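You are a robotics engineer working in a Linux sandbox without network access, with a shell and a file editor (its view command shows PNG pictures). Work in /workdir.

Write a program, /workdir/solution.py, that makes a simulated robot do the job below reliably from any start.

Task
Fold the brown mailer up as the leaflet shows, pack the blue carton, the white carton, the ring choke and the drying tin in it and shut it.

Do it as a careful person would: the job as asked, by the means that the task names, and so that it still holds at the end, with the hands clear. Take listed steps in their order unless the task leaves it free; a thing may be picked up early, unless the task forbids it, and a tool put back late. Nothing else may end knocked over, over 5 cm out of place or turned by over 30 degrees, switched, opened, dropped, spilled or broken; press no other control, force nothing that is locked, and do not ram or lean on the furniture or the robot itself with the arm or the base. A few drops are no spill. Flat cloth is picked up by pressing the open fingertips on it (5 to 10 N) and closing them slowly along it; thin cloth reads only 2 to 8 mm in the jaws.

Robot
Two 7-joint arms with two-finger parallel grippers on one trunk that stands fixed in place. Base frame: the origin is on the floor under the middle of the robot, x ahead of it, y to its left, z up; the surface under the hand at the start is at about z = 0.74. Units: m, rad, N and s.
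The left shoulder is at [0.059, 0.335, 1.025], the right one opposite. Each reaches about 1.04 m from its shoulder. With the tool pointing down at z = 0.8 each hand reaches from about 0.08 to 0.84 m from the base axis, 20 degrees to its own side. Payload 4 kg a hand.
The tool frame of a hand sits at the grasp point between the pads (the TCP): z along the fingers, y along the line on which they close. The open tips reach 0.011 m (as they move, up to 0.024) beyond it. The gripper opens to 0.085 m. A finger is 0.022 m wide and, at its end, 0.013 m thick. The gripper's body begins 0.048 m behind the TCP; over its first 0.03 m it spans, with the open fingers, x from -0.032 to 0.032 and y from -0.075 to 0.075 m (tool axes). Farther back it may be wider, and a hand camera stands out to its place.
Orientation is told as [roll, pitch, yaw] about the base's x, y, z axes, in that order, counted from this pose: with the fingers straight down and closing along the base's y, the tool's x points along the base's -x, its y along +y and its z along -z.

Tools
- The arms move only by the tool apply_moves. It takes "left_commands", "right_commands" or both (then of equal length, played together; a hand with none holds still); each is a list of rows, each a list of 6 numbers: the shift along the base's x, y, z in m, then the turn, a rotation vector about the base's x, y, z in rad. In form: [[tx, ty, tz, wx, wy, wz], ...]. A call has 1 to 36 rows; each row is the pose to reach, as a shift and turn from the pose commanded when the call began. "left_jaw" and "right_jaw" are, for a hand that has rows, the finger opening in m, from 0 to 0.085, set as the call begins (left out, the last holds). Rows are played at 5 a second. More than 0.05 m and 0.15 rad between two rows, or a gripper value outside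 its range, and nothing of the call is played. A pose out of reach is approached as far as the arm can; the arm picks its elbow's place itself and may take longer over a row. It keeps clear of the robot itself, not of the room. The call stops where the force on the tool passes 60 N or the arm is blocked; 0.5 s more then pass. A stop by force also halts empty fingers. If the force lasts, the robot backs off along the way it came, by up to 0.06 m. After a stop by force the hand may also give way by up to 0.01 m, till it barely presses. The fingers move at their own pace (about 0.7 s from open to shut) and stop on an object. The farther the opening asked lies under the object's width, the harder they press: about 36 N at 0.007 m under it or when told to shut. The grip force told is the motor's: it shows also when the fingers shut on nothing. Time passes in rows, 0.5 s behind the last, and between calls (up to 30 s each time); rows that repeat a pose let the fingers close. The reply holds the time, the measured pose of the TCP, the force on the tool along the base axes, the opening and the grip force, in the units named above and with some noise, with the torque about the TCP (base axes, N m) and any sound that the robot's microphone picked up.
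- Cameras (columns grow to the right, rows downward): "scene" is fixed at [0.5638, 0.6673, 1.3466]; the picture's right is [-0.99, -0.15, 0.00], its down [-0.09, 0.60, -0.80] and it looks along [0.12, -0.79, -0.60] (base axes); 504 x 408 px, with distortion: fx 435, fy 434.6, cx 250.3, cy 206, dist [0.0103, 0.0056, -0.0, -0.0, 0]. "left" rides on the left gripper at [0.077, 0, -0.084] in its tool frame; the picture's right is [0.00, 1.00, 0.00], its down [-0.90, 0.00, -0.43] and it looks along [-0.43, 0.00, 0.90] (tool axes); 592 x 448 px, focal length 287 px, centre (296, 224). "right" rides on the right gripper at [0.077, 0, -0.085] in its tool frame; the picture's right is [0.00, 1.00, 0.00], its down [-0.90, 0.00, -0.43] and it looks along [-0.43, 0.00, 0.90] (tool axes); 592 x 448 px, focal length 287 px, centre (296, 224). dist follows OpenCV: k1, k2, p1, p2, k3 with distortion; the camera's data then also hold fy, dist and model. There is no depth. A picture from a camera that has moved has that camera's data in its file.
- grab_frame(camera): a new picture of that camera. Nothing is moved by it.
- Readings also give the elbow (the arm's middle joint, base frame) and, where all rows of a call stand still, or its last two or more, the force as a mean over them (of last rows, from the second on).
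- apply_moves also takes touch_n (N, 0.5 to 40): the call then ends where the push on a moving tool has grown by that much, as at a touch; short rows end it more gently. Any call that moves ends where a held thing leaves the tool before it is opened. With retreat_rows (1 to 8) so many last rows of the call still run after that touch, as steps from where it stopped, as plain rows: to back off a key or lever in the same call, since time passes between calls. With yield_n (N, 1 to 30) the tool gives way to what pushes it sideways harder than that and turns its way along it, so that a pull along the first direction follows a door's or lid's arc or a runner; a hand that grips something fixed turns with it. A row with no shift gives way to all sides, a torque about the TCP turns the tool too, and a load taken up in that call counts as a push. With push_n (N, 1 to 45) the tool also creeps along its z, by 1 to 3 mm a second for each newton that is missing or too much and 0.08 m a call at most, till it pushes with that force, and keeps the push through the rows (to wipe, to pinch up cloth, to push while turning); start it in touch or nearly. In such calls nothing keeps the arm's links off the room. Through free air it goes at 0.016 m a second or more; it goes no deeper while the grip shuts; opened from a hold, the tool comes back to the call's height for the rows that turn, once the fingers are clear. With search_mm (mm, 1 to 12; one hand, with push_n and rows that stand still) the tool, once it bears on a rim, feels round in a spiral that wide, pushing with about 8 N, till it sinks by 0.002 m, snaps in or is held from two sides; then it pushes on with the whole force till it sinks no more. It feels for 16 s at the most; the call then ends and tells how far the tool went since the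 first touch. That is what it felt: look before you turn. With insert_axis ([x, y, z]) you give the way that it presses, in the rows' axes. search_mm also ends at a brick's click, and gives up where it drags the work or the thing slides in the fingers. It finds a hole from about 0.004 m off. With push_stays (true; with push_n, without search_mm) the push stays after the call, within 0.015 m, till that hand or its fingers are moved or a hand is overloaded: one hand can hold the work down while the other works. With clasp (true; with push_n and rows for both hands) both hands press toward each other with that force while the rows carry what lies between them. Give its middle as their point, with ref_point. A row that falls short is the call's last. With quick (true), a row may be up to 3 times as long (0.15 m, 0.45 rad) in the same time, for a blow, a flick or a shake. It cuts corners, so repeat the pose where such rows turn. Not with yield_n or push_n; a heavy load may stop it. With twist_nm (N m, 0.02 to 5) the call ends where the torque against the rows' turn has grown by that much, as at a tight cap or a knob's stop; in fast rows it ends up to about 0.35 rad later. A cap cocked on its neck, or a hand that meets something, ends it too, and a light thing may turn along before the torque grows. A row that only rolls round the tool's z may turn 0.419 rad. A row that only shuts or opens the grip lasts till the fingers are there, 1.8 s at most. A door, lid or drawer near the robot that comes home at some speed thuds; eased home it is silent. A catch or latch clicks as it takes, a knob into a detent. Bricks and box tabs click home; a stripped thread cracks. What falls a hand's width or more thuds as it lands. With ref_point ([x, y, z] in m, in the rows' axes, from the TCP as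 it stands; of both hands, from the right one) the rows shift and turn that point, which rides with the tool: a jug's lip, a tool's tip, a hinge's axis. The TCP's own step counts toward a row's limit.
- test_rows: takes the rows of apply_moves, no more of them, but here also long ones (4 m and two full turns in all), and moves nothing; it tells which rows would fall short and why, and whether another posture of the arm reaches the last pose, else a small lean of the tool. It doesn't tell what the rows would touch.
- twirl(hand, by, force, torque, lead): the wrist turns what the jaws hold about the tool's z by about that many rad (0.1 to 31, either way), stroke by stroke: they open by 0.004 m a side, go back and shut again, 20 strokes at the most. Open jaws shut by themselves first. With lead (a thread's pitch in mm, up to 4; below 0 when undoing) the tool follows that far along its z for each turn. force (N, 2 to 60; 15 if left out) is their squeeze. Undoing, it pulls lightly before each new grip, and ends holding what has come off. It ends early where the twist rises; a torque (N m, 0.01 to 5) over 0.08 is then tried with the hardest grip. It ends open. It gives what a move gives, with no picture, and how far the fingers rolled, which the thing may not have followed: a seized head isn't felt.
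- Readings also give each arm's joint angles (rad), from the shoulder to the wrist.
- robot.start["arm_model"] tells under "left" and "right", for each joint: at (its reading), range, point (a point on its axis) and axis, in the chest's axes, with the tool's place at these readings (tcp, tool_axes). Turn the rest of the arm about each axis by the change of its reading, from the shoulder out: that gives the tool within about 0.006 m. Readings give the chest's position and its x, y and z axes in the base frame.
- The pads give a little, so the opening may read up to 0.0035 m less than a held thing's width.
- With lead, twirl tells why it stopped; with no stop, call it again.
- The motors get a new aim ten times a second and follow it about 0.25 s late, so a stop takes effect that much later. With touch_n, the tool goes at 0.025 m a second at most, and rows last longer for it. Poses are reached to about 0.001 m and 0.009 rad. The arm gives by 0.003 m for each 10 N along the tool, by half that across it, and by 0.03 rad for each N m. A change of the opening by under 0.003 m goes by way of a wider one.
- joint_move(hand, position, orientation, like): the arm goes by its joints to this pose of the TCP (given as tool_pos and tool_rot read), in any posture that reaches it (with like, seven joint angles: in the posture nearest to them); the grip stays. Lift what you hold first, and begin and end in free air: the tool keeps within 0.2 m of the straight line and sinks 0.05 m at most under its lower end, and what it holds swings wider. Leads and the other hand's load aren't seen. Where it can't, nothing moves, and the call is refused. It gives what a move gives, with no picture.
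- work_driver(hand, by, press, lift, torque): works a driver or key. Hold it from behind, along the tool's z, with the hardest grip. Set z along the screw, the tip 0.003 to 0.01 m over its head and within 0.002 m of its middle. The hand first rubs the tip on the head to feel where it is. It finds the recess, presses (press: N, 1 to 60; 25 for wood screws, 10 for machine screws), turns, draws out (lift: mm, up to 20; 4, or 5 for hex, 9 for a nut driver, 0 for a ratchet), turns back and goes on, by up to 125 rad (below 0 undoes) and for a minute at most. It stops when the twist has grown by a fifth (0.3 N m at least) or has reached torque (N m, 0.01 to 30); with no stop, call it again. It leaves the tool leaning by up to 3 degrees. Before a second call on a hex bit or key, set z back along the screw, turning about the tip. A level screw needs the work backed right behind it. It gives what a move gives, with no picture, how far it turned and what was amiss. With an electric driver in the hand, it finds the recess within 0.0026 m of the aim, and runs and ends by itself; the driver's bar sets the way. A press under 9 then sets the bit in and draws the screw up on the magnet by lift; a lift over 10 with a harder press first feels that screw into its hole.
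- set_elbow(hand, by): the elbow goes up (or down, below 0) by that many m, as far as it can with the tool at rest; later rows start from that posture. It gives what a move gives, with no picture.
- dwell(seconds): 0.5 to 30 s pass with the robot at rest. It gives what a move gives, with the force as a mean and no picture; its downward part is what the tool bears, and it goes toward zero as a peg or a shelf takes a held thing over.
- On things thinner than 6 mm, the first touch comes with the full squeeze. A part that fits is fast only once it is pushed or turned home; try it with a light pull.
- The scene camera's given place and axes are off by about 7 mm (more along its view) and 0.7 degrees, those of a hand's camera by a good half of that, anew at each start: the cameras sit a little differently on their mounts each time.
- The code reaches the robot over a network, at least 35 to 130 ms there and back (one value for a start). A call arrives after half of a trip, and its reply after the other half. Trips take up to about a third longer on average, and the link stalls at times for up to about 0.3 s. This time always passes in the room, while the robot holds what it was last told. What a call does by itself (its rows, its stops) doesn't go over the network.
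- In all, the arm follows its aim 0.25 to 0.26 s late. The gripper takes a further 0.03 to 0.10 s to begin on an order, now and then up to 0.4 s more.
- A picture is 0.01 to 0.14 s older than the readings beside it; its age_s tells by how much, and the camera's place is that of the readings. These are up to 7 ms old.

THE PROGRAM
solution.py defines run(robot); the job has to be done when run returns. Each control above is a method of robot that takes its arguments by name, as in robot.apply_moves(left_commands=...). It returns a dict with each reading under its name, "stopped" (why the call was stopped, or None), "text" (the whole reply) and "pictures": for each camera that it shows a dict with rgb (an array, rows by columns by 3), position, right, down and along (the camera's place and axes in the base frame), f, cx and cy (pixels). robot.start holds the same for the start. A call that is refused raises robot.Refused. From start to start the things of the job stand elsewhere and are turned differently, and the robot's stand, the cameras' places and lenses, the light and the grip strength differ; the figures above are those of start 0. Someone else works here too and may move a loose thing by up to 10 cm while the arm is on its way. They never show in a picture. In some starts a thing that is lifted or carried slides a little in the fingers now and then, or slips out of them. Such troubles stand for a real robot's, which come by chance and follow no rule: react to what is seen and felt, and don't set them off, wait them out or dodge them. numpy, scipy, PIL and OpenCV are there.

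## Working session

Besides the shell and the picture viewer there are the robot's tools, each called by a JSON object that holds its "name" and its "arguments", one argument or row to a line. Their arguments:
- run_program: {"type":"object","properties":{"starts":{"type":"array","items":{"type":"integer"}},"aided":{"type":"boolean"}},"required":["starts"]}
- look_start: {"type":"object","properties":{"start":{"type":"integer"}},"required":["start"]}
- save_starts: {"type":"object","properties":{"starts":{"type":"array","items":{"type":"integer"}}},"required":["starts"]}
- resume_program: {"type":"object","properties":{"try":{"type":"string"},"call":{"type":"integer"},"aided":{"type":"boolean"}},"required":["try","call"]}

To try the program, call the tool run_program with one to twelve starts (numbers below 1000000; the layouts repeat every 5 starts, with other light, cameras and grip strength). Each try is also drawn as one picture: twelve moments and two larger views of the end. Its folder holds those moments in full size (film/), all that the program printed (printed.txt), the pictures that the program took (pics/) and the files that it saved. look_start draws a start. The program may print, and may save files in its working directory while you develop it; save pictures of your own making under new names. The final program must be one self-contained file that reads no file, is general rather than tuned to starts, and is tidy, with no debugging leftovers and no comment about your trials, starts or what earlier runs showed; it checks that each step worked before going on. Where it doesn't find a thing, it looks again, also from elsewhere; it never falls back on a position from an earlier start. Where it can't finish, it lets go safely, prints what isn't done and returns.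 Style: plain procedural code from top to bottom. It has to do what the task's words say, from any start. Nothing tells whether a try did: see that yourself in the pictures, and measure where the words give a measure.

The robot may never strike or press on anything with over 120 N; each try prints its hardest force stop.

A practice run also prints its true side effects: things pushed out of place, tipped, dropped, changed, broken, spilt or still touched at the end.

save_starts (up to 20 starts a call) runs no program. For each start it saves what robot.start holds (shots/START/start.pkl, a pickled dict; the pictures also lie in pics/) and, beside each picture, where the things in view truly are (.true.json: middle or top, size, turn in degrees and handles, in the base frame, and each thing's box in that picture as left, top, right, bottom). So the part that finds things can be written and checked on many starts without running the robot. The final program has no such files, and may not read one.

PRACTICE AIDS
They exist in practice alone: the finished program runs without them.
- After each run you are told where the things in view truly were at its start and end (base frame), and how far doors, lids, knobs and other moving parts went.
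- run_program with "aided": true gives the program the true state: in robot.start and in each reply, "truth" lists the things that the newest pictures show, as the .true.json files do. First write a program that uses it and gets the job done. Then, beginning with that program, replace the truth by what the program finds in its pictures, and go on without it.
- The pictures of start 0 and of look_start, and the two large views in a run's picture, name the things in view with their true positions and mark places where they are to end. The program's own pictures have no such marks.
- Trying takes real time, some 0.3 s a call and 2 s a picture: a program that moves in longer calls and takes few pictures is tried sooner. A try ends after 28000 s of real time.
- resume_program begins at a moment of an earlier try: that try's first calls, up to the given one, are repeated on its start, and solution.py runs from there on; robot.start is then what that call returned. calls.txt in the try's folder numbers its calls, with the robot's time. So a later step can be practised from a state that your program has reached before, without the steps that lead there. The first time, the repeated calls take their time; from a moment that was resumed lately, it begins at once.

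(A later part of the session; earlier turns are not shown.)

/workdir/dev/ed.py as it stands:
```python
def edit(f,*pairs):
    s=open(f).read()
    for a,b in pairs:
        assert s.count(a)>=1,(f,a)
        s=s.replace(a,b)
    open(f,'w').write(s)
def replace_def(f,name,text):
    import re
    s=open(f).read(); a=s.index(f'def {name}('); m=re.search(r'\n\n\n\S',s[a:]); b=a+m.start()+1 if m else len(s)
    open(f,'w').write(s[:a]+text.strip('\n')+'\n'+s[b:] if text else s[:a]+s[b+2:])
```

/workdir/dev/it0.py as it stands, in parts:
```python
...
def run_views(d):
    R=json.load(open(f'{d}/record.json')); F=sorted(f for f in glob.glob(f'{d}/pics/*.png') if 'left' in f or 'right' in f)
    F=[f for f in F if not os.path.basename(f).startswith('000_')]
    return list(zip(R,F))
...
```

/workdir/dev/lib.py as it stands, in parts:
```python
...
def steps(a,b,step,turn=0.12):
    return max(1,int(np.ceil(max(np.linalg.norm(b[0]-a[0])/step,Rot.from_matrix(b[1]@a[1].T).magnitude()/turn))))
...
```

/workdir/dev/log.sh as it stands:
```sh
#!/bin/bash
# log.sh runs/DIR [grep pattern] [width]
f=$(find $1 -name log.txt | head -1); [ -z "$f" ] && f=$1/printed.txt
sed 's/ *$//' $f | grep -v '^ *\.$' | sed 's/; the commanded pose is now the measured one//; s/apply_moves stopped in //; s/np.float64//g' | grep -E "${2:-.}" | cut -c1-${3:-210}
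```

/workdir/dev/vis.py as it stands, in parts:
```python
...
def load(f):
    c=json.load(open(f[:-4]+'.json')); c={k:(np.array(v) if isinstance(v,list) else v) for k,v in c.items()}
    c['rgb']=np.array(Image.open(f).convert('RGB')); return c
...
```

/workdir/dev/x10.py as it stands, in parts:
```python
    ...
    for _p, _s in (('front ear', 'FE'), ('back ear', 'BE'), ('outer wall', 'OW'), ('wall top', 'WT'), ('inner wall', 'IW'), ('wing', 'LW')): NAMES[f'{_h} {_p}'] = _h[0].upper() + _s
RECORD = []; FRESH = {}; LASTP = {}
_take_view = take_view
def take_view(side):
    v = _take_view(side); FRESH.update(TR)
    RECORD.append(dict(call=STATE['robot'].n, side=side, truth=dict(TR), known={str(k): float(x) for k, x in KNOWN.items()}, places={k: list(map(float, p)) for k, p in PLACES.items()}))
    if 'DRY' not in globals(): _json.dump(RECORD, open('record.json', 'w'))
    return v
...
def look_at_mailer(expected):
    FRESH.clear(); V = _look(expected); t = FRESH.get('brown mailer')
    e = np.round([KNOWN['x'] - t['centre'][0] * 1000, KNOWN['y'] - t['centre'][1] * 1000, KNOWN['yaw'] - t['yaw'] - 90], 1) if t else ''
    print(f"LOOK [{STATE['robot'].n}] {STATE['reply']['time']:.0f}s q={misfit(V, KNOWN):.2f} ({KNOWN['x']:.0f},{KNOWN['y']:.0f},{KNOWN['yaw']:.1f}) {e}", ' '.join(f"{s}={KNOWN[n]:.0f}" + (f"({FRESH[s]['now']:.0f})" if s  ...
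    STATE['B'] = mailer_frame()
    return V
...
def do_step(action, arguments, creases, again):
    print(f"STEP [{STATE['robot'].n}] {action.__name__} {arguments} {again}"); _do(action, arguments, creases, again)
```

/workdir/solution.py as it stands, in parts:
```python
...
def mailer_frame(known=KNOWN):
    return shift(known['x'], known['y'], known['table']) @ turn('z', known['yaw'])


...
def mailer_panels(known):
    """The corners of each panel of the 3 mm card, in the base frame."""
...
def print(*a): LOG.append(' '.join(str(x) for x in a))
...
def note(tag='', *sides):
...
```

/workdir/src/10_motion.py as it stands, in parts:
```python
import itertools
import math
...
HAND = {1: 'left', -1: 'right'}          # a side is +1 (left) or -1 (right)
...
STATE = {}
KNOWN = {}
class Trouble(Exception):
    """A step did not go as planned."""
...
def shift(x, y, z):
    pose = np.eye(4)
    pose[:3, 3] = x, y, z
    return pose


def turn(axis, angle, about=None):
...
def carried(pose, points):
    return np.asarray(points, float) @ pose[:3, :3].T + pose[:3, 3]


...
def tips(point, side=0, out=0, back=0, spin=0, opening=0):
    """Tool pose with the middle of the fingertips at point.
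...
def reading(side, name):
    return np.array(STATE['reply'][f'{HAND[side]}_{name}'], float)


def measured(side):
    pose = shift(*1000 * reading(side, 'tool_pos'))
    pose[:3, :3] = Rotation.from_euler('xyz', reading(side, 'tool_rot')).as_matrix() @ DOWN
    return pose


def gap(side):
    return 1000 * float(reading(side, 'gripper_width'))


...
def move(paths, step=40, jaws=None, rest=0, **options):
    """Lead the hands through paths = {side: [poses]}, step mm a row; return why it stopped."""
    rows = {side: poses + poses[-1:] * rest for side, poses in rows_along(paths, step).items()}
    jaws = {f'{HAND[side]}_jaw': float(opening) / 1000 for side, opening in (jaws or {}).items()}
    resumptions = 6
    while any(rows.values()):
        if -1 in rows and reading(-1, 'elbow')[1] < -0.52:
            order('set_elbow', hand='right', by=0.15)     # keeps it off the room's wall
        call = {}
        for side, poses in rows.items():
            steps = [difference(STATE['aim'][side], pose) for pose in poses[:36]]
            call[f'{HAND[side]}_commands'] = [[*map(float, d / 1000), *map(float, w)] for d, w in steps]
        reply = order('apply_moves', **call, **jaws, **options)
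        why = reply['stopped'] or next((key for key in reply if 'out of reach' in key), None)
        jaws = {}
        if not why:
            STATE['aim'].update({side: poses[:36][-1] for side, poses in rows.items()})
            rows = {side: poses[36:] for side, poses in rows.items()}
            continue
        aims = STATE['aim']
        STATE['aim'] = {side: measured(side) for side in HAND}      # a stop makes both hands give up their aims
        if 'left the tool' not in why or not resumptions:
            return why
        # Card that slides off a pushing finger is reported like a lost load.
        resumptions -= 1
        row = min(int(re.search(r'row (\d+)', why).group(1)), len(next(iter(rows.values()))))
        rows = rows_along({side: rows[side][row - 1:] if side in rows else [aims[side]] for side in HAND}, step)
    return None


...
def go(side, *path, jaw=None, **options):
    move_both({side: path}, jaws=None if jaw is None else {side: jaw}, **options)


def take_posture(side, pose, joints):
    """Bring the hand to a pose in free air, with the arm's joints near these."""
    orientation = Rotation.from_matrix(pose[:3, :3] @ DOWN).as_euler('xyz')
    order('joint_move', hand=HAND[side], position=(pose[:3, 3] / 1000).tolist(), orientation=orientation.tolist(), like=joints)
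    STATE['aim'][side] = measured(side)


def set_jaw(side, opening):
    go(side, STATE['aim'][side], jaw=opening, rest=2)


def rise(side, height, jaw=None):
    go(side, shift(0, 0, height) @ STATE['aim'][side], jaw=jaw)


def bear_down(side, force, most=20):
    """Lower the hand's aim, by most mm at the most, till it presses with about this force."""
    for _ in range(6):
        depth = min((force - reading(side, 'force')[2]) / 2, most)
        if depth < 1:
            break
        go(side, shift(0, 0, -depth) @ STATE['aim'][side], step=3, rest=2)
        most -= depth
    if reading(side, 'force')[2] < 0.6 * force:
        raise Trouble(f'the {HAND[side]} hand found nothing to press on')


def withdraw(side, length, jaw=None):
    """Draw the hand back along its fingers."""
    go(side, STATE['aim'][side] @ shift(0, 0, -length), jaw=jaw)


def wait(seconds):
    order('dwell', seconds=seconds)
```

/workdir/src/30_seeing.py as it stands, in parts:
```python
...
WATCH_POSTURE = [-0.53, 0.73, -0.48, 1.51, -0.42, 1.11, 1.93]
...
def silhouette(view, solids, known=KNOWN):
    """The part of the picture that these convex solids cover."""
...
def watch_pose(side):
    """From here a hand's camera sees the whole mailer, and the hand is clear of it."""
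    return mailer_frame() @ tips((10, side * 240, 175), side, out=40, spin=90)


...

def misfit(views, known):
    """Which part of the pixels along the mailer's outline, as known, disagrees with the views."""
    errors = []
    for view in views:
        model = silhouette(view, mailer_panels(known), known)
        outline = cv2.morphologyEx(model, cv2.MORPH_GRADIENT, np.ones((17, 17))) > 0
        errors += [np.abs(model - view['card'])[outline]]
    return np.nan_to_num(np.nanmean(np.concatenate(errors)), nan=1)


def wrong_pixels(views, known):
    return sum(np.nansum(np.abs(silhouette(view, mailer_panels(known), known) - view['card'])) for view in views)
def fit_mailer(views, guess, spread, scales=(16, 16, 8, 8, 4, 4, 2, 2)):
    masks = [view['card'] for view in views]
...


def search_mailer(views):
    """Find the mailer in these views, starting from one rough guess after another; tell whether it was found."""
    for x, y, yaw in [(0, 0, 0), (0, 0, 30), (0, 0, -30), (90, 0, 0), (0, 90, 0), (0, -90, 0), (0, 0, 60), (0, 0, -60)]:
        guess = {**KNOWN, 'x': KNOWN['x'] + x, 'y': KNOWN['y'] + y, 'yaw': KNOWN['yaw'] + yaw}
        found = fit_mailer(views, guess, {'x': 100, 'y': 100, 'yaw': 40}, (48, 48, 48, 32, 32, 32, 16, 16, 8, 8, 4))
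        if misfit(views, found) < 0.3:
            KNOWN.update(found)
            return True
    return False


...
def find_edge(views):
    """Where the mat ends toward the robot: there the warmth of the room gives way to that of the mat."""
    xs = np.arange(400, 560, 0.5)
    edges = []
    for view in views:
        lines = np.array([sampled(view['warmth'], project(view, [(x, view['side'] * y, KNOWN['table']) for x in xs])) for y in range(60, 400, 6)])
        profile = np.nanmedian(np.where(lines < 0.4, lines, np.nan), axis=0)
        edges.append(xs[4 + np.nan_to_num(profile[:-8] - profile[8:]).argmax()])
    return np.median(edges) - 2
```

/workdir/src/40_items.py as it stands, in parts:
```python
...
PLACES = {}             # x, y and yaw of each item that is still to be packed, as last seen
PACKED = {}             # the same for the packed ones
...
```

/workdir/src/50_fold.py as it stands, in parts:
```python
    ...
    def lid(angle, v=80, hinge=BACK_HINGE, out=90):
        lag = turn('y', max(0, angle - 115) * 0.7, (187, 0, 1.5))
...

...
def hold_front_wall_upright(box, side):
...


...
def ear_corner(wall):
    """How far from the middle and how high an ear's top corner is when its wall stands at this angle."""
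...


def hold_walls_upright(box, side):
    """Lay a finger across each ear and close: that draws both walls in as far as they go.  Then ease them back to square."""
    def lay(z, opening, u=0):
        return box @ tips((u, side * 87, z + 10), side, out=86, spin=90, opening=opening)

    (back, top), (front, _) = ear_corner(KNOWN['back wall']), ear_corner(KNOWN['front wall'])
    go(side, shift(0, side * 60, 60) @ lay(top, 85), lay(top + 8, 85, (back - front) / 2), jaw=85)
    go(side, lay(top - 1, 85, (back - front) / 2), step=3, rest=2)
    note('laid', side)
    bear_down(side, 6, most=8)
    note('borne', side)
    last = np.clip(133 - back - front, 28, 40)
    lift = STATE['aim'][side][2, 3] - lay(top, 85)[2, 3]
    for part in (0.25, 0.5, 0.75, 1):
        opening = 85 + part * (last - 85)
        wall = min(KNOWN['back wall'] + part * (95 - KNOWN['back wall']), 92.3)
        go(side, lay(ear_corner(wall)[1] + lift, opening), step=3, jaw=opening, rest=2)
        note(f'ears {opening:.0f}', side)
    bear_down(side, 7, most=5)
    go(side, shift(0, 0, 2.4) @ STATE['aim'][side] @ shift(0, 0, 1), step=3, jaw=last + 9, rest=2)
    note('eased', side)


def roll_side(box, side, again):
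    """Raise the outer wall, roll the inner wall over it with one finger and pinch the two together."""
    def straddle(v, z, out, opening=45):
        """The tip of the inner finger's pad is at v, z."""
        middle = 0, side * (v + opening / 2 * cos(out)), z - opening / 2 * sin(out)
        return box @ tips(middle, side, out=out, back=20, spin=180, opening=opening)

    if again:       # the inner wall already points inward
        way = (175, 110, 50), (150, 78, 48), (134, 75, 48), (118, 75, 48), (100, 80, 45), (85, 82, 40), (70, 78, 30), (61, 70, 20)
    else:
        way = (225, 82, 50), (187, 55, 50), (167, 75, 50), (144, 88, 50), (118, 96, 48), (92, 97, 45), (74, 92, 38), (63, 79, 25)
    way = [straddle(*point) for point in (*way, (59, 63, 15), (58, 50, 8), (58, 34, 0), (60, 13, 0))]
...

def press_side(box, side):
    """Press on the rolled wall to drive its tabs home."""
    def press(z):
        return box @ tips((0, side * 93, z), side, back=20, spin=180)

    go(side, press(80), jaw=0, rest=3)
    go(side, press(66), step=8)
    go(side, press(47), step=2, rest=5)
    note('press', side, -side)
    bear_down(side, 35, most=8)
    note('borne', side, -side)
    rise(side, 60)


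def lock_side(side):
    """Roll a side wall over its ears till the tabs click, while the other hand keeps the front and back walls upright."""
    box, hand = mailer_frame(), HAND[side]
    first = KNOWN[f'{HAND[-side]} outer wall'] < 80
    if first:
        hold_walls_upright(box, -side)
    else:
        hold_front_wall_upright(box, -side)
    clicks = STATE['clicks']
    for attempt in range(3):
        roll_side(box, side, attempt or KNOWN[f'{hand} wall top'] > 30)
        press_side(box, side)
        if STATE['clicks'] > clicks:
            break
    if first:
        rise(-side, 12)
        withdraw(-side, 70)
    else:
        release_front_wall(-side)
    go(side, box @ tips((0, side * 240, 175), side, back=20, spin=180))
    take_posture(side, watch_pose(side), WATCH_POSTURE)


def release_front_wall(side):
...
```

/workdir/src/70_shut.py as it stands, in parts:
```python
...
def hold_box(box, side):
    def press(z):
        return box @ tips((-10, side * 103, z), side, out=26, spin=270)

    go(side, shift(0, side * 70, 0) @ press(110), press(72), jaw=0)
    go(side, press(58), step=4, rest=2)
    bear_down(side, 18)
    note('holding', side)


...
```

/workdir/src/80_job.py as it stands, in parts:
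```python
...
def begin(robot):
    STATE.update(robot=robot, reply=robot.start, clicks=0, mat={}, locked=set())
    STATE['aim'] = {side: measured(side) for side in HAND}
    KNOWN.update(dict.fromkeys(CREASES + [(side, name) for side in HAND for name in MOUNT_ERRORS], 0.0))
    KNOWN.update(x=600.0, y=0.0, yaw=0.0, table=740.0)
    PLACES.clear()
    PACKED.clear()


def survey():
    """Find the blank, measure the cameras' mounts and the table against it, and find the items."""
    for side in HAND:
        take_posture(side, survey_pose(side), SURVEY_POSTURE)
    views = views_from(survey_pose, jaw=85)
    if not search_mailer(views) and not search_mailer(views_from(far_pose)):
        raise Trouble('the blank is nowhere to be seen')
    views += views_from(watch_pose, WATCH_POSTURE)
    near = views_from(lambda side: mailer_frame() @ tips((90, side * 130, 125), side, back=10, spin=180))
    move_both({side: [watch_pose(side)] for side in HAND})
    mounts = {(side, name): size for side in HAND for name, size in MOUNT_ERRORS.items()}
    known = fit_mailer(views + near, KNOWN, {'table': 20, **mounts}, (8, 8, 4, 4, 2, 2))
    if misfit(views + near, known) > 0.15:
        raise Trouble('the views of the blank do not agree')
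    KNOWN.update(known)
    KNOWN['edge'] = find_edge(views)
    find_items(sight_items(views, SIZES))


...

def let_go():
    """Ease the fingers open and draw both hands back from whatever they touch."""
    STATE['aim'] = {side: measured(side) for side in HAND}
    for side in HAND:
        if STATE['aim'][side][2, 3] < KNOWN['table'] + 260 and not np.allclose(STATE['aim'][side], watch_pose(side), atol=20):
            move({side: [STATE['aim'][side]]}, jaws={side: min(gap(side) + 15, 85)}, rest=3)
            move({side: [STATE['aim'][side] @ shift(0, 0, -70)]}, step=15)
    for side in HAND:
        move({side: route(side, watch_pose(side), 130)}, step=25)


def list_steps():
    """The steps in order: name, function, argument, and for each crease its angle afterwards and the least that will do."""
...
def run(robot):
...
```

```bash
cd /workdir; python3 - <<'E'
import sys; sys.path.insert(0,'dev')
from ed import *
replace_def('src/10_motion.py','bear_down','''
def bear_down(side, force, most=20):
    """Lower the hand's aim, by most mm at the most, till it presses with about this force; tell whether it does."""
    for _ in range(6):
        depth = min((force - reading(side, 'force')[2]) / 2, most)
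        if depth < 1:
            break
        go(side, shift(0, 0, -depth) @ STATE['aim'][side], step=3, rest=2)
        most -= depth
    return reading(side, 'force')[2] > 0.5 * force
''')
edit('src/10_motion.py',("""    resumptions = 6
""","""    resumptions = 6
    STATE['last'] = next(iter(paths))
"""))
replace_def('src/30_seeing.py','misfit','''
def misfit(views, known):
    """Which part of the pixels along the mailer's outline, as known, disagrees with the views."""
    errors = []
    for view in views:
        model = silhouette(view, mailer_panels(known), known)
        outline = cv2.morphologyEx(model, cv2.MORPH_GRADIENT, np.ones((17, 17))) > 0
        errors += [np.abs(model - view['card'])[outline & np.isfinite(view['card'])]]
    errors = np.concatenate(errors)
    return errors.mean() if len(errors) > 2000 else 1
''')
edit('src/30_seeing.py',("        if misfit(views, found) < 0.3:","        if misfit(views, found) < 0.3 and 470 < found['x'] < 800 and abs(found['y']) < 250:"),
("np.nanmedian(np.where(lines < 0.4, lines, np.nan), axis=0)","np.ma.median(np.ma.masked_where(~(lines < 0.4), lines), axis=0).filled(np.nan)"))
replace_def('src/40_items.py','route','''
def way_out(side, pose, height, stations=(150, 190, 265)):
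    """Poses that lead a hand up and then out over the mailer's side, clear of its walls and its lid."""
    box = mailer_frame()
    _, v, z = carried(np.linalg.inv(box) @ pose, (0, 0, 22))
    stations = [side * v] + [station for station in stations if station > side * v]
    return [shift(*box[:3, :3] @ (0, side * station - v, max(height, 90 * (station < 170), z) - z)) @ pose for station in stations]


def route(side, goal, height):
    """Poses that lead a hand from where it is to above the goal."""
    return way_out(side, STATE['aim'][side], height) + way_out(side, goal, height)[::-1]
''')
replace_def('src/50_fold.py','hold_walls_upright','''
def hold_walls_upright(box, side):
    """Lay a finger across the corner of each ear and close: that draws the front and back walls in.

    The other hand's camera checks them; tell whether both stand square.
    """
    def lay(z, opening, u):
        return box @ tips((u, side * 87, z + 10), side, out=86, spin=90, opening=opening)

    (back, top), (front, _) = ear_corner(KNOWN['back wall']), ear_corner(KNOWN['front wall'])
    opening, middle = min(back + front - 12, 85), (back - front) / 2
    go(side, shift(0, side * 60, 60) @ lay(top, opening, 0), lay(top + 8, opening, middle), jaw=opening)
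    go(side, lay(top - 1, opening, middle), step=3, rest=2)
    note('laid', side)
    bear_down(side, 6, most=8)
    note('borne', side)
    lift = STATE['aim'][side][2, 3] - lay(top, opening, 0)[2, 3]
    square = ear_corner(88)[0]
    travel = back + front - 2 * square + 3      # the card creeps a little under the fingers
    for wall in np.linspace(KNOWN['back wall'], 88, 4)[1:]:
        opening -= travel / 3
        go(side, lay(ear_corner(wall)[1] + lift, opening, 0), step=3, jaw=opening, rest=2)
        note(f'ears {opening:.0f}', side)
    for _ in range(3):
        bear_down(side, 6, most=4)
        seen = fit_mailer([take_view(-side)], {**KNOWN, 'front wall': 88, 'back wall': 88}, {'front wall': 8, 'back wall': 8})
        back, front = ear_corner(seen['back wall'])[0] - square, ear_corner(seen['front wall'])[0] - square
        note(f"seen {seen['back wall']:.1f} {seen['front wall']:.1f} {seen['x']:.1f} {seen['y']:.1f} {seen['yaw']:.1f}", side)
        if max(abs(back), abs(front)) < 3 or max(abs(back), abs(front)) > 9:
            break
        opening -= back + front
        go(side, shift(*box[:3, 0] * (front - back) / 2) @ STATE['aim'][side], step=2, jaw=opening, rest=2)
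    return max(abs(back), abs(front)) < 5
''')
replace_def('src/50_fold.py','press_side','''
def press_side(box, side):
    """Press on the rolled wall to drive its tabs home; tell whether it stands firm."""
    def press(z):
        return box @ tips((0, side * 93, z), side, back=20, spin=180)

    go(side, press(125))
    set_jaw(side, 0)
    go(side, press(70), step=15)
    go(side, press(47), step=2.5, rest=5)
    note('press', side, -side)
    firm = reading(side, 'force')[2] > 12 and bear_down(side, 35, most=8)
    note('borne', side, -side)
    go(side, press(125))
    return firm
''')
replace_def('src/50_fold.py','lock_side','''
def lock_side(side):
    """Roll a side wall over its ears till the tabs click, while the other hand keeps the front and back walls upright."""
    box, hand = mailer_frame(), HAND[side]
    first = KNOWN[f'{HAND[-side]} outer wall'] < 80
    if not first:
        hold_front_wall_upright(box, -side)
    elif not hold_walls_upright(box, -side):
        rise(-side, 12)
        raise Trouble('the front and back walls do not stand square')
    clicks = STATE['clicks']
    for attempt in range(3):
        roll_side(box, side, attempt or KNOWN[f'{hand} wall top'] + KNOWN[f'{hand} inner wall'] > 45)
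        if not press_side(box, side) or STATE['clicks'] > clicks:
            break
    go(side, box @ tips((0, side * 240, 175), side, back=20, spin=180))
    if first:
        rise(-side, 12)
        withdraw(-side, 70)
    else:
        release_front_wall(-side)
    take_posture(side, watch_pose(side), WATCH_POSTURE)
''')
edit('src/70_shut.py',("""    bear_down(side, 18)
""","""    if not bear_down(side, 18):
        raise Trouble(f'the {HAND[side]} hand found no wall to hold the box by')
"""))
replace_def('src/80_job.py','let_go','''
def let_go():
    """Open the fingers and draw the hands back from whatever they touch; the one that holds the work goes last."""
    STATE['aim'] = {side: measured(side) for side in HAND}
    for side in STATE['last'], -STATE['last']:
        pose = STATE['aim'][side]
        if pose[2, 3] < KNOWN['table'] + 280 and not np.allclose(pose, watch_pose(side), atol=20):
            move({side: [pose]}, jaws={side: min(gap(side) + 30, 85)}, rest=3)
            move({side: [pose @ shift(0, 0, -80)]}, step=12)
            move({side: way_out(side, STATE['aim'][side], 150, [220])}, step=25)
            take_posture(side, watch_pose(side), WATCH_POSTURE)
''')
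edit('src/80_job.py',("clicks=0,","clicks=0, last=1,"),("""            let_go()
            print('Not done""","""            with contextlib.suppress(Trouble):
                let_go()
            print('Not done"""))
edit('src/10_motion.py',("import itertools","import contextlib\nimport itertools"))
edit('dev/x10.py',("places={k: list(map(float, p)) for k, p in PLACES.items()}))","places={k: list(map(float, p)) for k, p in PLACES.items()}, packed={k: list(map(float, p)) for k, p in PACKED.items()}, mat={k: list(map(float, p)) for k, p in STATE['mat'].items()}))"),
("""    print(f"STEP [{STATE['robot'].n}] {action.__name__} {arguments} {again}"); _do""","""    STEPS.append(dict(call=STATE['robot'].n, name=action.__name__, args=list(arguments), again=again, state=repr(({k: float(x) for k, x in KNOWN.items()}, {k: tuple(map(float, p)) for k, p in PLACES.items()}, {k: tuple(map(float, p)) for k, p in PACKED.items()}, {k: list(map(float, p)) for k, p in STATE['mat'].items()}, STATE['locked']))))
    if 'DRY' not in globals(): _json.dump(STEPS, open('steps.json', 'w'))
    print(f"STEP [{STATE['robot'].n}] {action.__name__} {arguments} {again}"); _do"""),("RECORD = [];","RECORD = []; STEPS = [];"))
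E
cat > dev/res.py <<'E'
"""res.py runs/DIR call [nsteps] [extra.py] -> solution.py that resumes at the STEP that began at this call."""
import sys, json, os, subprocess
d,call=sys.argv[1],int(sys.argv[2]); n=int(sys.argv[3]) if len(sys.argv)>3 else 99
if os.path.exists(d+'/steps.json'):
    s=next(s for s in json.load(open(d+'/steps.json')) if s['call']==call)
else:
    R=json.load(open(d+'/record.json')); r=next(r for r in R if r['call']>call) if any(r['call']>call for r in R) else R[-1]
    s=dict(name=os.environ['STEP'],args=eval(os.environ['ARGS']),state=repr(({(eval(k) if k[0]=='(' else k):v for k,v in r['known'].items()},{k:tuple(v) for k,v in r['places'].items()},{}, {}, set())))
open('/tmp/res.py','w').write(f'''
def survey():
    k, p, q, mat, locked = {s['state']}
    KNOWN.update(k); PLACES.update(p); PACKED.update(q); STATE['mat'].update(mat); STATE['locked'].update(locked); STATE['B'] = mailer_frame()
_steps = list_steps
def list_steps():
    S = _steps(); i = next(i for i, s in enumerate(S) if s[1].__name__ == {s['name']!r} and list(s[2]) == {s['args']!r})
    return S[i:i + {n}]
''')
subprocess.run(['dev/mk2.sh','dev/x10.py','/tmp/res.py']+sys.argv[4:])
E
STEP=lock_side ARGS='[-1]' python3 dev/res.py runs/040_start20 127; cut -c1-900 /tmp/res.py | head -4; sed -n '125,129p' runs/040_start20/calls.txt
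```

```text
def survey():
    k, p, q, mat, locked = ({'front wall': 72.21058607231676, 'back wall': 66.82091830574676, 'lid': 0.05897189209274957, 'tuck': 0.0, 'left front ear': 82.39133339087488, 'left back ear': 83.0, 'left outer wall': 0.0, 'left wall top': 0.0, 'left inner wall': 0.0, 'left wing': 0.0, 'right front ear': 83.0, 'right back ear': 83.0, 'right outer wall': 43.88491795371606, 'right wall top': 5.8840926723996745, 'right inner wall': -0.33909515496452525, 'right wing': 0.0, (1, 'right'): -3.0497567987431684, (1, 'down'): -0.16630934322688565, (1, 'along'): 0.4518457070770461, (1, 'pitch'): -0.21954590648905833, (1, 'pan'): -0.26817509348989543, (1, 'roll'): 0.17934204125961162, (-1, 'right'): 2.680881993104832, (-1, 'down'): 0.9535270283987465, (-1, 'along'): -3.0626617929894393, (-1, 'pitch'): -0.26803660343106145, (-1, 'pan'): -0.20322430741159056, (-1, 'roll'): 0.6381124600116412, 'x': 554.009
    KNOWN.update(k); PLACES.update(p); PACKED.update(q); STATE['mat'].update(mat); STATE['locked'].update(locked); STATE['B'] = mailer_frame()
125 308.3 s dwell
126 308.4 s grab_frame
127 308.6 s grab_frame
128 314.5 s apply_moves
129 316.1 s apply_moves
```

{"name": "resume_program", "arguments": {
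  "try": "runs/040_start20",
  "call": 127,
  "aided": true
}}

```text
start 20: the program ran to its end; ended at 722 s after 209 calls; force stops 0; side effects: none; picture: runs/041_start20/film.png
truly, at the start (base frame, m): brown mailer middle [0.61, -0.042, 0.741], turned -94.0 degrees; blue carton middle [0.639, -0.344, 0.751], turned -59.0 degrees; brown mailer inside top [0.614, -0.042, 0.743], turned -94.0 degrees; white carton middle [0.701, 0.284, 0.751], turned -94.0 degrees; ring choke middle [0.54, 0.217, 0.75], turned -106.0 degrees; drying tin middle [0.724, -0.274, 0.75], turned -81.0 degrees; brown mailer right front ear middle [0.514, -0.156, 0.741], turned to -0.0 degrees (shut 90.0, open 0.0); brown mailer right wall top middle [0.598, -0.201, 0.741], turned to 0.0 degrees (shut 90.0, open 0.0); brown mailer right inner wall middle [0.596, -0.233, 0.741], turned to 0.0 degrees (shut 90.0, open 0.0); brown mailer right outer wall middle [0.6, -0.169, 0.741], turned to -0.0 degrees (shut 90.0, open 0.0); brown mailer front wall middle [0.522, -0.035, 0.741], turned to 0.0 degrees (shut 90.0, open 0.0); brown mailer right back ear middle [0.687, -0.169, 0.741], turned to 0.0 degrees (shut 90.0, open 0.0); brown mailer left front ear middle [0.532, 0.085, 0.741], turned to -0.0 degrees (shut 90.0, open 0.0); brown mailer back wall middle [0.698, -0.048, 0.741], turned to -0.0 degrees (shut 90.0, open 0.0); brown mailer left inner wall middle [0.624, 0.149, 0.741], turned to 0.0 degrees (shut 90.0, open 0.0); brown mailer left wall top middle [0.621, 0.118, 0.741], turned to 0.0 degrees (shut 90.0, open 0.0)
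truly, at the end (base frame, m): brown mailer middle [0.559, 0.107, 0.741], turned -88.0 degrees; blue carton middle [0.639, -0.344, 0.751], turned -59.0 degrees; brown mailer inside top [0.563, 0.107, 0.743], turned -88.0 degrees; white carton middle [0.72, 0.34, 0.751], turned -4.0 degrees; drying tin middle [0.724, -0.274, 0.75], turned -81.0 degrees; brown mailer right lid wing middle [0.645, 0.002, 0.856], turned to 0.0 degrees (shut 90.0, open 0.0); brown mailer left lid wing middle [0.636, 0.219, 0.856], turned to 0.8 degrees (shut 90.0, open 0.0); brown mailer right inner wall middle [0.565, -0.029, 0.769], turned to 38.9 degrees (shut 90.0, open 0.0); brown mailer left inner wall middle [0.551, 0.298, 0.743], turned to 0.1 degrees (shut 90.0, open 0.0); brown mailer right wall top middle [0.566, -0.049, 0.745], turned to 93.8 degrees (shut 90.0, open 0.0); brown mailer left wall top middle [0.553, 0.267, 0.742], turned to 0.1 degrees (shut 90.0, open 0.0); brown mailer right back ear middle [0.602, 0.009, 0.774], turned to 78.7 degrees (shut 90.0, open 0.0); brown mailer right front ear middle [0.521, 0.007, 0.776], turned to 81.4 degrees (shut 90.0, open 0.0); brown mailer left back ear middle [0.595, 0.214, 0.773], turned to 66.6 degrees (shut 90.0, open 0.0); brown mailer right outer wall middle [0.564, -0.02, 0.742], turned to 0.0 degrees (shut 90.0, open 0.0); brown mailer left front ear middle [0.511, 0.21, 0.775], turned to 67.4 degrees (shut 90.0, open 0.0)
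truly, parts that move: brown mailer right front ear turns from 90 (shut) to 0 (open) degrees: -0 at the start, -0 to 142.2 on the way, 81.4 at the end; brown mailer right wall top turns from 90 (shut) to 0 (open) degrees: 0 at the start, -1.8 to 157.3 on the way, 93.8 at the end; brown mailer right inner wall turns from 90 (shut) to 0 (open) degrees: 0 at the start, -3.2 to 76.5 on the way, 38.9 at the end; brown mailer right outer wall turns from 90 (shut) to 0 (open) degrees: -0 at the start, -19.1 to 90.4 on the way, 0 at the end; brown mailer front wall turns from 90 (shut) to 0 (open) degrees: 0 at the start, -3.6 to 122.9 on the way, 72.9 at the end; brown mailer right back ear turns from 90 (shut) to 0 (open) degrees: 0 at the start, -1.1 to 141.1 on the way, 78.7 at the end; brown mailer left front ear turns from 90 (shut) to 0 (open) degrees: -0 at the start, -0 to 147.9 on the way, 67.4 at the end; brown mailer back wall turns from 90 (shut) to 0 (open) degrees: -0 at the start, -0.6 to 136.5 on the way, 79.2 at the end
Trying to lock the right wall: the front and back walls do not stand square.
Trying to lock the right wall: the right outer wall stands at 17 degrees.
Trying to lock the right wall: a hand did not get through: right hand out of reach, approached as far as the a
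Trying to lock the right wall: the right outer wall stands at 5 degrees.
Trying to lock the right wall: the right outer wall stands at 4 degrees.
Not done: lock the right wall, raise the left wall, lock the left wall, pack the blue carton, pack the white c
```

```bash
cd /workdir; dev/log.sh runs/041_start20 . 240 | grep -v 'left the tool' | sed 's/ e-*0\.[0-9]*//g' | head -52
```

```text
STEP [0] lock_side [-1] 0
[2] 310s laid | l [3, 87, 73] F[-0.6, -0.6, -0.4] w85.0 | BW=67.0 FW=72.9 LBE=83.2 LFE=84.1 M[553, 1, 741] y-2 t0
[3] 312s borne | l [3, 87, 72] F[0.0, 0.8, 5.0] w85.0 | BW=67.3 FW=72.9 LBE=84.1 LFE=84.1 M[553, 1, 742] y-2 t0
[4] 313s ears 71 | l [1, 87, 70] F[-0.1, 0.6, 4.2] w71.3 | BW=76.6 FW=72.0 LBE=84.6 LFE=80.5 M[553, 1, 741] y-2 t0
[5] 315s ears 58 | l [0, 86, 69] F[-0.5, -1.3, 4.0] w57.8 | BW=80.1 FW=77.1 LBE=81.2 LFE=80.2 M[553, 1, 742] y-2 t0
[6] 316s ears 44 | l [1, 86, 67] F[0.9, -0.1, 5.7] w44.4 | BW=86.4 FW=78.6 LBE=80.9 LFE=79.4 M[553, 1, 742] y-2 t0
[7] 316s seen 86.1 81.6 551.0 -6.8 -1.3 | l [1, 86, 67] F[0.9, -0.1, 5.7] w44.4 | BW=86.4 FW=78.6 LBE=80.9 LFE=79.4 M[553, 1, 742] y-2 t0
[9] 319s seen 87.7 77.0 551.2 -7.2 -1.5 | l [3, 86, 65] F[0.3, 0.0, 5.4] w35.4 | BW=86.9 FW=73.0 LBE=80.7 LFE=78.8 M[554, 1, 742] y-2 t0
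Trying to lock the right wall: the front and back walls do not stand square.
STEP [10] lock_side [-1] 1
LOOK [17] 329s q=0.07 (554,0,-1.9) [ 0.1 -0.9  0.1] FW=72 BW=80 RFE=90 RBE=90 ROW=-3(41) RWT=28(1) RIW=80(1)
  see [22] blue carton 0.97 [639, -345, 120] [-0.3 -0.7 -0.8]
  see [22] white carton 0.94 [703, 284, 86] [ 2.2 -0.4 -0.4]
  see [22] ring choke 0.86 [541, 341, 46] [ 1.6  1.1 -0. ]
  see [22] drying tin 0.87 [726, -275, 89] [ 2.1 -0.9 -0. ]
[25] 350s laid | l [-4, 88, 71] F[0.1, 0.1, 4.8] w73.3 | BW=79.1 FW=73.0 LBE=80.7 LFE=78.9 M[554, 1, 741] y-2 t0
[25] 350s borne | l [-4, 88, 71] F[0.1, 0.1, 4.8] w73.3 | BW=79.1 FW=73.0 LBE=80.7 LFE=78.9 M[554, 1, 741] y-2 t0
[26] 351s ears 65 | l [-1, 87, 70] F[-0.8, -1.3, 3.8] w64.3 | BW=76.8 FW=78.1 LBE=78.8 LFE=80.8 M[554, 1, 741] y-2 t0
[27] 352s ears 56 | l [0, 86, 69] F[-1.2, -0.1, 2.7] w54.3 | BW=81.3 FW=81.6 LBE=78.1 LFE=80.2 M[554, 1, 741] y-2 t0
[28] 353s ears 47 | l [0, 87, 67] F[0.9, -0.2, 4.1] w46.0 | BW=84.2 FW=84.3 LBE=77.3 LFE=79.4 M[554, 1, 742] y-2 t0
[29] 353s seen 85.4 85.6 552.8 -2.0 -1.5 | l [0, 87, 67] F[0.9, -0.2, 4.1] w46.0 | BW=84.2 FW=84.3 LBE=77.3 LFE=79.4 M[554, 1, 742] y-2 t0
   !30 apply_moves [0.3245, -0.5737, 1.2469]
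   !31 set_elbow  right hand out of reach, approached as far as the arm can: row 1
   !31 set_elbow [0.3506, -0.4243, 1.315]
[33] 366s rolled | r [0, -83, 15] F[0.8, -1.7, 2.6] w45.7 | l [0, 87, 66] F[0.5, 1.3, -0.1] w46.4 | BW=80.7 FW=74.4 LBE=121.6 LFE=121.7 RBE=69.9 RFE=62.9 RIW=16.6 ROW=9.5 RWT=70.6 M[557, 53, 742] y-2 t0
[37] 372s close | r [1, -96, 17] F[0.0, 0.1, 3.3] w9.1 | l [0, 87, 66] F[1.5, 1.5, 1.0] w46.0 | BW=73.0 FW=69.1 LBE=123.9 LFE=121.2 RBE=67.0 RFE=65.0 RIW=6.7 ROW=13.3 RWT=69.5 M[556, 56, 741] y-2 t0
[38] 374s firm | r [1, -97, 18] F[0.0, -1.0, 5.2] w4.8 | l [0, 87, 66] F[-0.1, 1.5, 0.4] w46.0 | BW=73.0 FW=69.1 LBE=124.1 LFE=121.2 RBE=67.0 RFE=65.0 ROW=13.8 RWT=78.5 M[556, 57, 742] y-1 t0
[40] 378s drag | r [0, -96, 8] F[1.6, -1.3, 2.3] w8.1 | l [0, 87, 66] F[0.6, 0.6, 0.4] w46.5 | BW=72.5 FW=68.8 LBE=125.6 LFE=126.3 RBE=67.0 RFE=65.1 RIW=11.2 ROW=2.3 RWT=74.5 M[557, 60, 742] y-2 t0
[42] 381s open | r [0, -84, 14] F[-0.7, -1.0, 1.5] w45.2 | l [0, 87, 66] F[-0.3, -0.5, 1.0] w45.8 | BW=71.9 FW=67.9 LBE=128.2 LFE=135.5 RBE=67.0 RFE=68.8 RIW=9.6 ROW=9.4 RWT=62.9 M[560, 67, 741] y-4 t0
[47] 391s press | r [-1, -94, 47] F[0.5, -0.9, 1.2] w0.0 | l [0, 87, 66] F[-0.7, 1.1, 0.7] w45.8 | BW=71.3 FW=67.1 LBE=120.4 LFE=124.1 RBE=67.0 RFE=70.8 RIW=7.0 ROW=13.4 RWT=51.7 M[559, 57, 741] y-2 t0
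[47] 391s borne | r [-1, -94, 47] F[0.5, -0.9, 1.2] w0.0 | l [0, 87, 66] F[-0.7, 1.1, 0.7] w45.8 | BW=71.3 FW=67.1 LBE=120.4 LFE=124.1 RBE=67.0 RFE=70.8 RIW=7.0 ROW=13.4 RWT=51.7 M[559, 57, 741] y-2 t0
LOOK [55] 405s q=0.06 (559,50,-1.4) [ 0.1 -0.5 -0.4] FW=67 BW=71 RFE=74 RBE=76 ROW=17 RWT=36(40) RIW=86(5)
  see [55] white carton 0.77 [654, -42, 48] [ -46.6 -325.6  -38.5]
Trying to lock the right wall: the right outer wall stands at 17 degrees.
STEP [55] lock_side [-1] 2
LOOK [66] 424s q=0.07 (559,49,-1.2) [ 0.4 -0.8 -0.2] FW=67 BW=72 RFE=97(71) RBE=92(67) ROW=-6(18) RWT=95(40) RIW=88(5)
  see [69] blue carton 0.97 [639, -345, 120] [-0.3 -0.9 -1. ]
  see [69] white carton 0.95 [702, 284, 85] [ 1.2 -0.4 -0.7]
  see [69] white carton 0.56 [531, -121, 8] [-169.8 -404.7  -77.8]
  see [69] ring choke 0.85 [540, 341, 43] [ 1.4  0.7 -0. ]
  see [69] drying tin 0.87 [725, -275, 98] [ 1.3 -1.4 -0. ]
  see [72] white carton 0.97 [702, 283, 86] [ 0.9 -0.6  0.4]
[75] 448s picked white carton | l [138, 237, 7] F[-0.2, -0.6, -0.7] w56.0 | LBE=83.9 RBE=67.0 RIW=5.3 ROW=18.0 RWT=40.4 M[559, 50, 741] y-1 t0
   !77 row 11 (left hand): the force on the tool changed by as much as was asked; the commanded pose now lies on the row's lin
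[77] 453s down | l [156, 234, 7] F[-0.8, 0.3, -0.7] w56.0 | LBE=83.9 RBE=67.0 RIW=5.3 ROW=18.0 RWT=40.4 M[559, 50, 741] y-1 t0
  see [81] ring choke 0.87 [541, 340, 28] [ 1.8  0.1 -0. ]
[84] 464s picked ring choke | l [-25, 291, 8] F[0.3, -0.2, 0.8] w37.7 | LBE=83.9 LFE=84.8 RBE=67.0 RIW=5.3 ROW=18.0 RWT=40.4 M[559, 50, 741] y-1 t0
   !86 row 10 (left hand): the force on the tool changed by as much as was asked; the commanded pose now lies on the row's lin
[86] 469s down | l [-26, 330, 8] F[-1.2, 0.7, 1.0] w37.7 | LFE=84.8 RBE=67.0 RFE=70.8 RIW=5.3 ROW=18.0 RWT=40.4 M[559, 50, 741] y-1 t0
[90] 478s laid | l [-4, 88, 73] F[-0.1, 0.7, 3.0] w85.1 | BW=71.2 FW=67.5 LBE=83.8 LFE=84.8 RIW=5.3 M[559, 50, 741] y-1 t0
[91] 480s borne | l [-4, 88, 72] F[1.0, 0.2, 4.6] w85.1 | BW=71.2 FW=67.6 LBE=83.8 LFE=84.8 RIW=5.3 M[559, 50, 741] y-1 t0
[92] 481s ears 71 | l [-1, 88, 71] F[-1.1, 0.1, 4.6] w71.2 | BW=75.4 FW=76.4 LBE=83.9 LFE=85.4 RIW=5.3 M[559, 50, 741] y-1 t0
```

View /workdir/runs/041_start20/film.png

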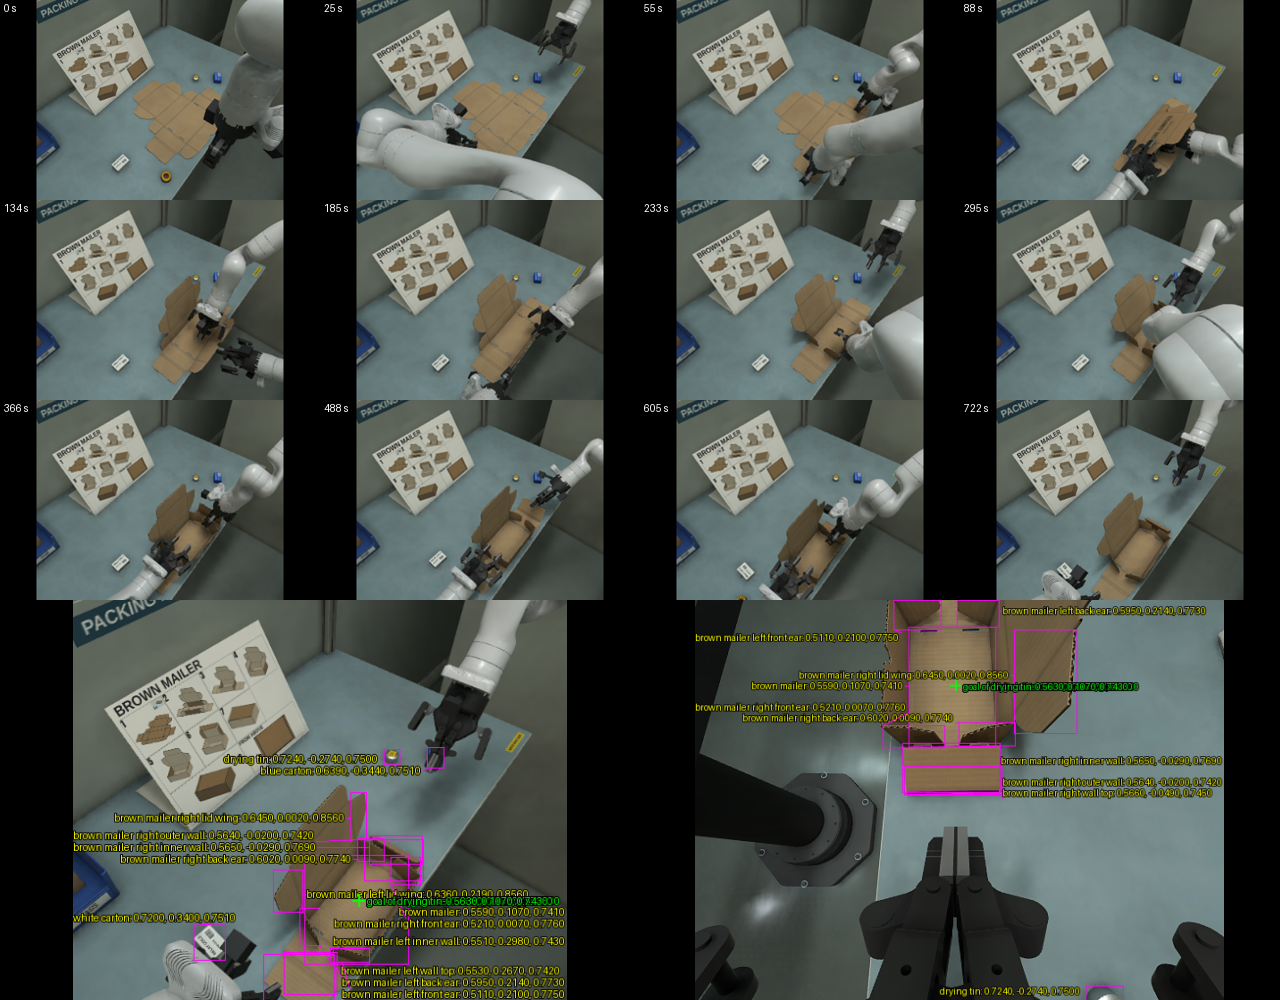

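```bash
cd /workdir
cat > /tmp/e1.py <<'E'
def hold2(box, side, force, balance):
    def lay(z, opening, u):
        return box @ turn('y', tilt, (0, 0, z)) @ tips((u, side * 87, z + 10), side, out=86, spin=90, opening=opening)
    def tq(): return (box[:3, :3].T @ reading(side, 'torque'))[1]
    tilt = 0
    (back, top), (front, low) = ear_corner(KNOWN['back wall']), ear_corner(KNOWN['front wall'])
    tilt = -np.degrees((top - low) / (back + front)); top = (top + low) / 2
    opening, middle = min(back + front - 9, 85), (back - front) / 2
    go(side, shift(0, side * 60, 60) @ lay(top, opening, 0), lay(top + 8, opening, middle), jaw=opening)
    go(side, lay(top - 1, opening, middle), step=3, rest=2)
    note(f'laid tq {tq():.2f}', side)
    bear_down(side, force, most=10)
    note(f'borne tq {tq():.2f}', side)
    lift = STATE['aim'][side][2, 3] - lay(top, opening, middle)[2, 3]
    square = ear_corner(88)[0]
    travel = back + front - 2 * square + 1
    t0 = tilt; extra = 0
    for part in (0.25, 0.5, 0.75, 1):
        opening -= travel / 4
        extra += balance * np.degrees(0.03 * tq())
        tilt = t0 * (1 - part) + extra
        z = np.mean([ear_corner(KNOWN[w] + part * (88 - KNOWN[w]))[1] for w in ('back wall', 'front wall')])
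        go(side, lay(z + lift, opening, middle * (1 - part)), step=3, jaw=opening, rest=2)
        note(f'ears {opening:.0f} tq {tq():.2f} tilt {tilt:.1f}', side)
    seen = fit_mailer([take_view(-side)], {**KNOWN, 'front wall': 88, 'back wall': 88}, {'front wall': 8, 'back wall': 8})
    note(f"seen {seen['back wall']:.1f} {seen['front wall']:.1f} {seen['x']:.1f} {seen['y']:.1f} {seen['yaw']:.1f}", side)
    wait(10); note('later', side)
    rise(side, 12); withdraw(side, 70)
def main(robot):
    global SHOW; SHOW = ('BW', 'FW', 'LBE', 'LFE')
    begin(robot); survey(); look_at_mailer({})
    for k in range(2):
        hold2(mailer_frame(), 1, 11, 1); look_at_mailer({})
E
STEP=lock_side ARGS='[-1]' python3 dev/res.py runs/040_start20 127 1 /tmp/e1.py
```

```text
(no output)
```

{"name": "resume_program", "arguments": {
  "try": "runs/040_start20",
  "call": 127,
  "aided": true
}}

```text
start 20: the program ran to its end; ended at 373 s after 32 calls; force stops 0; side effects: none; picture: runs/042_start20/film.png
truly, at the start (base frame, m): brown mailer middle [0.61, -0.042, 0.741], turned -94.0 degrees; blue carton middle [0.639, -0.344, 0.751], turned -59.0 degrees; brown mailer inside top [0.614, -0.042, 0.743], turned -94.0 degrees; white carton middle [0.701, 0.284, 0.751], turned -94.0 degrees; ring choke middle [0.54, 0.217, 0.75], turned -106.0 degrees; drying tin middle [0.724, -0.274, 0.75], turned -81.0 degrees; brown mailer right front ear middle [0.514, -0.156, 0.741], turned to -0.0 degrees (shut 90.0, open 0.0); brown mailer right wall top middle [0.598, -0.201, 0.741], turned to 0.0 degrees (shut 90.0, open 0.0); brown mailer right inner wall middle [0.596, -0.233, 0.741], turned to 0.0 degrees (shut 90.0, open 0.0); brown mailer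 right outer wall middle [0.6, -0.169, 0.741], turned to -0.0 degrees (shut 90.0, open 0.0); brown mailer front wall middle [0.522, -0.035, 0.741], turned to 0.0 degrees (shut 90.0, open 0.0); brown mailer right back ear middle [0.687, -0.169, 0.741], turned to 0.0 degrees (shut 90.0, open 0.0); brown mailer left front ear middle [0.532, 0.085, 0.741], turned to -0.0 degrees (shut 90.0, open 0.0); brown mailer back wall middle [0.698, -0.048, 0.741], turned to -0.0 degrees (shut 90.0, open 0.0); brown mailer left inner wall middle [0.624, 0.149, 0.741], turned to 0.0 degrees (shut 90.0, open 0.0); brown mailer left wall top middle [0.621, 0.118, 0.741], turned to 0.0 degrees (shut 90.0, open 0.0)
truly, at the end (base frame, m): brown mailer middle [0.554, 0.001, 0.741], turned -92.0 degrees; blue carton middle [0.639, -0.344, 0.751], turned -59.0 degrees; brown mailer inside top [0.558, 0.001, 0.743], turned -92.0 degrees; white carton middle [0.701, 0.284, 0.751], turned -94.0 degrees; ring choke middle [0.539, 0.34, 0.75], turned -106.0 degrees; drying tin middle [0.724, -0.274, 0.75], turned -81.0 degrees; brown mailer right inner wall middle [0.548, -0.17, 0.8], turned to 1.3 degrees (shut 90.0, open 0.0); brown mailer left lid wing middle [0.638, 0.107, 0.856], turned to 0.8 degrees (shut 90.0, open 0.0); brown mailer right lid wing middle [0.632, -0.11, 0.856], turned to 0.0 degrees (shut 90.0, open 0.0); brown mailer right wall top middle [0.549, -0.146, 0.78], turned to 1.2 degrees (shut 90.0, open 0.0); brown mailer left inner wall middle [0.56, 0.192, 0.742], turned to 0.1 degrees (shut 90.0, open 0.0); brown mailer left wall top middle [0.559, 0.161, 0.742], turned to -0.1 degrees (shut 90.0, open 0.0); brown mailer right outer wall middle [0.55, -0.12, 0.76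], turned to 38.3 degrees (shut 90.0, open 0.0); brown mailer right back ear middle [0.59, -0.1, 0.774], turned to 78.7 degrees (shut 90.0, open 0.0); brown mailer left back ear middle [0.596, 0.098, 0.774], turned to 81.8 degrees (shut 90.0, open 0.0); brown mailer right front ear middle [0.508, -0.097, 0.776], turned to 81.5 degrees (shut 90.0, open 0.0)
truly, parts that move: brown mailer right front ear turns from 90 (shut) to 0 (open) degrees: -0 at the start, -0 to 81.5 on the way, 81.5 at the end; brown mailer right wall top turns from 90 (shut) to 0 (open) degrees: 0 at the start, 0 to 1.3 on the way, 1.2 at the end; brown mailer right inner wall turns from 90 (shut) to 0 (open) degrees: 0 at the start, 0 to 1.4 on the way, 1.3 at the end; brown mailer right outer wall turns from 90 (shut) to 0 (open) degrees: -0 at the start, -0 to 42.5 on the way, 38.3 at the end; brown mailer front wall turns from 90 (shut) to 0 (open) degrees: 0 at the start, 0 to 90.3 on the way, 73.2 at the end; brown mailer right back ear turns from 90 (shut) to 0 (open) degrees: 0 at the start, 0 to 78.7 on the way, 78.7 at the end; brown mailer left front ear turns from 90 (shut) to 0 (open) degrees: -0 at the start, -0 to 87.7 on the way, 81.9 at the end; brown mailer back wall turns from 90 (shut) to 0 (open) degrees: -0 at the start, -0 to 89.2 on the way, 79.1 at the end
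```

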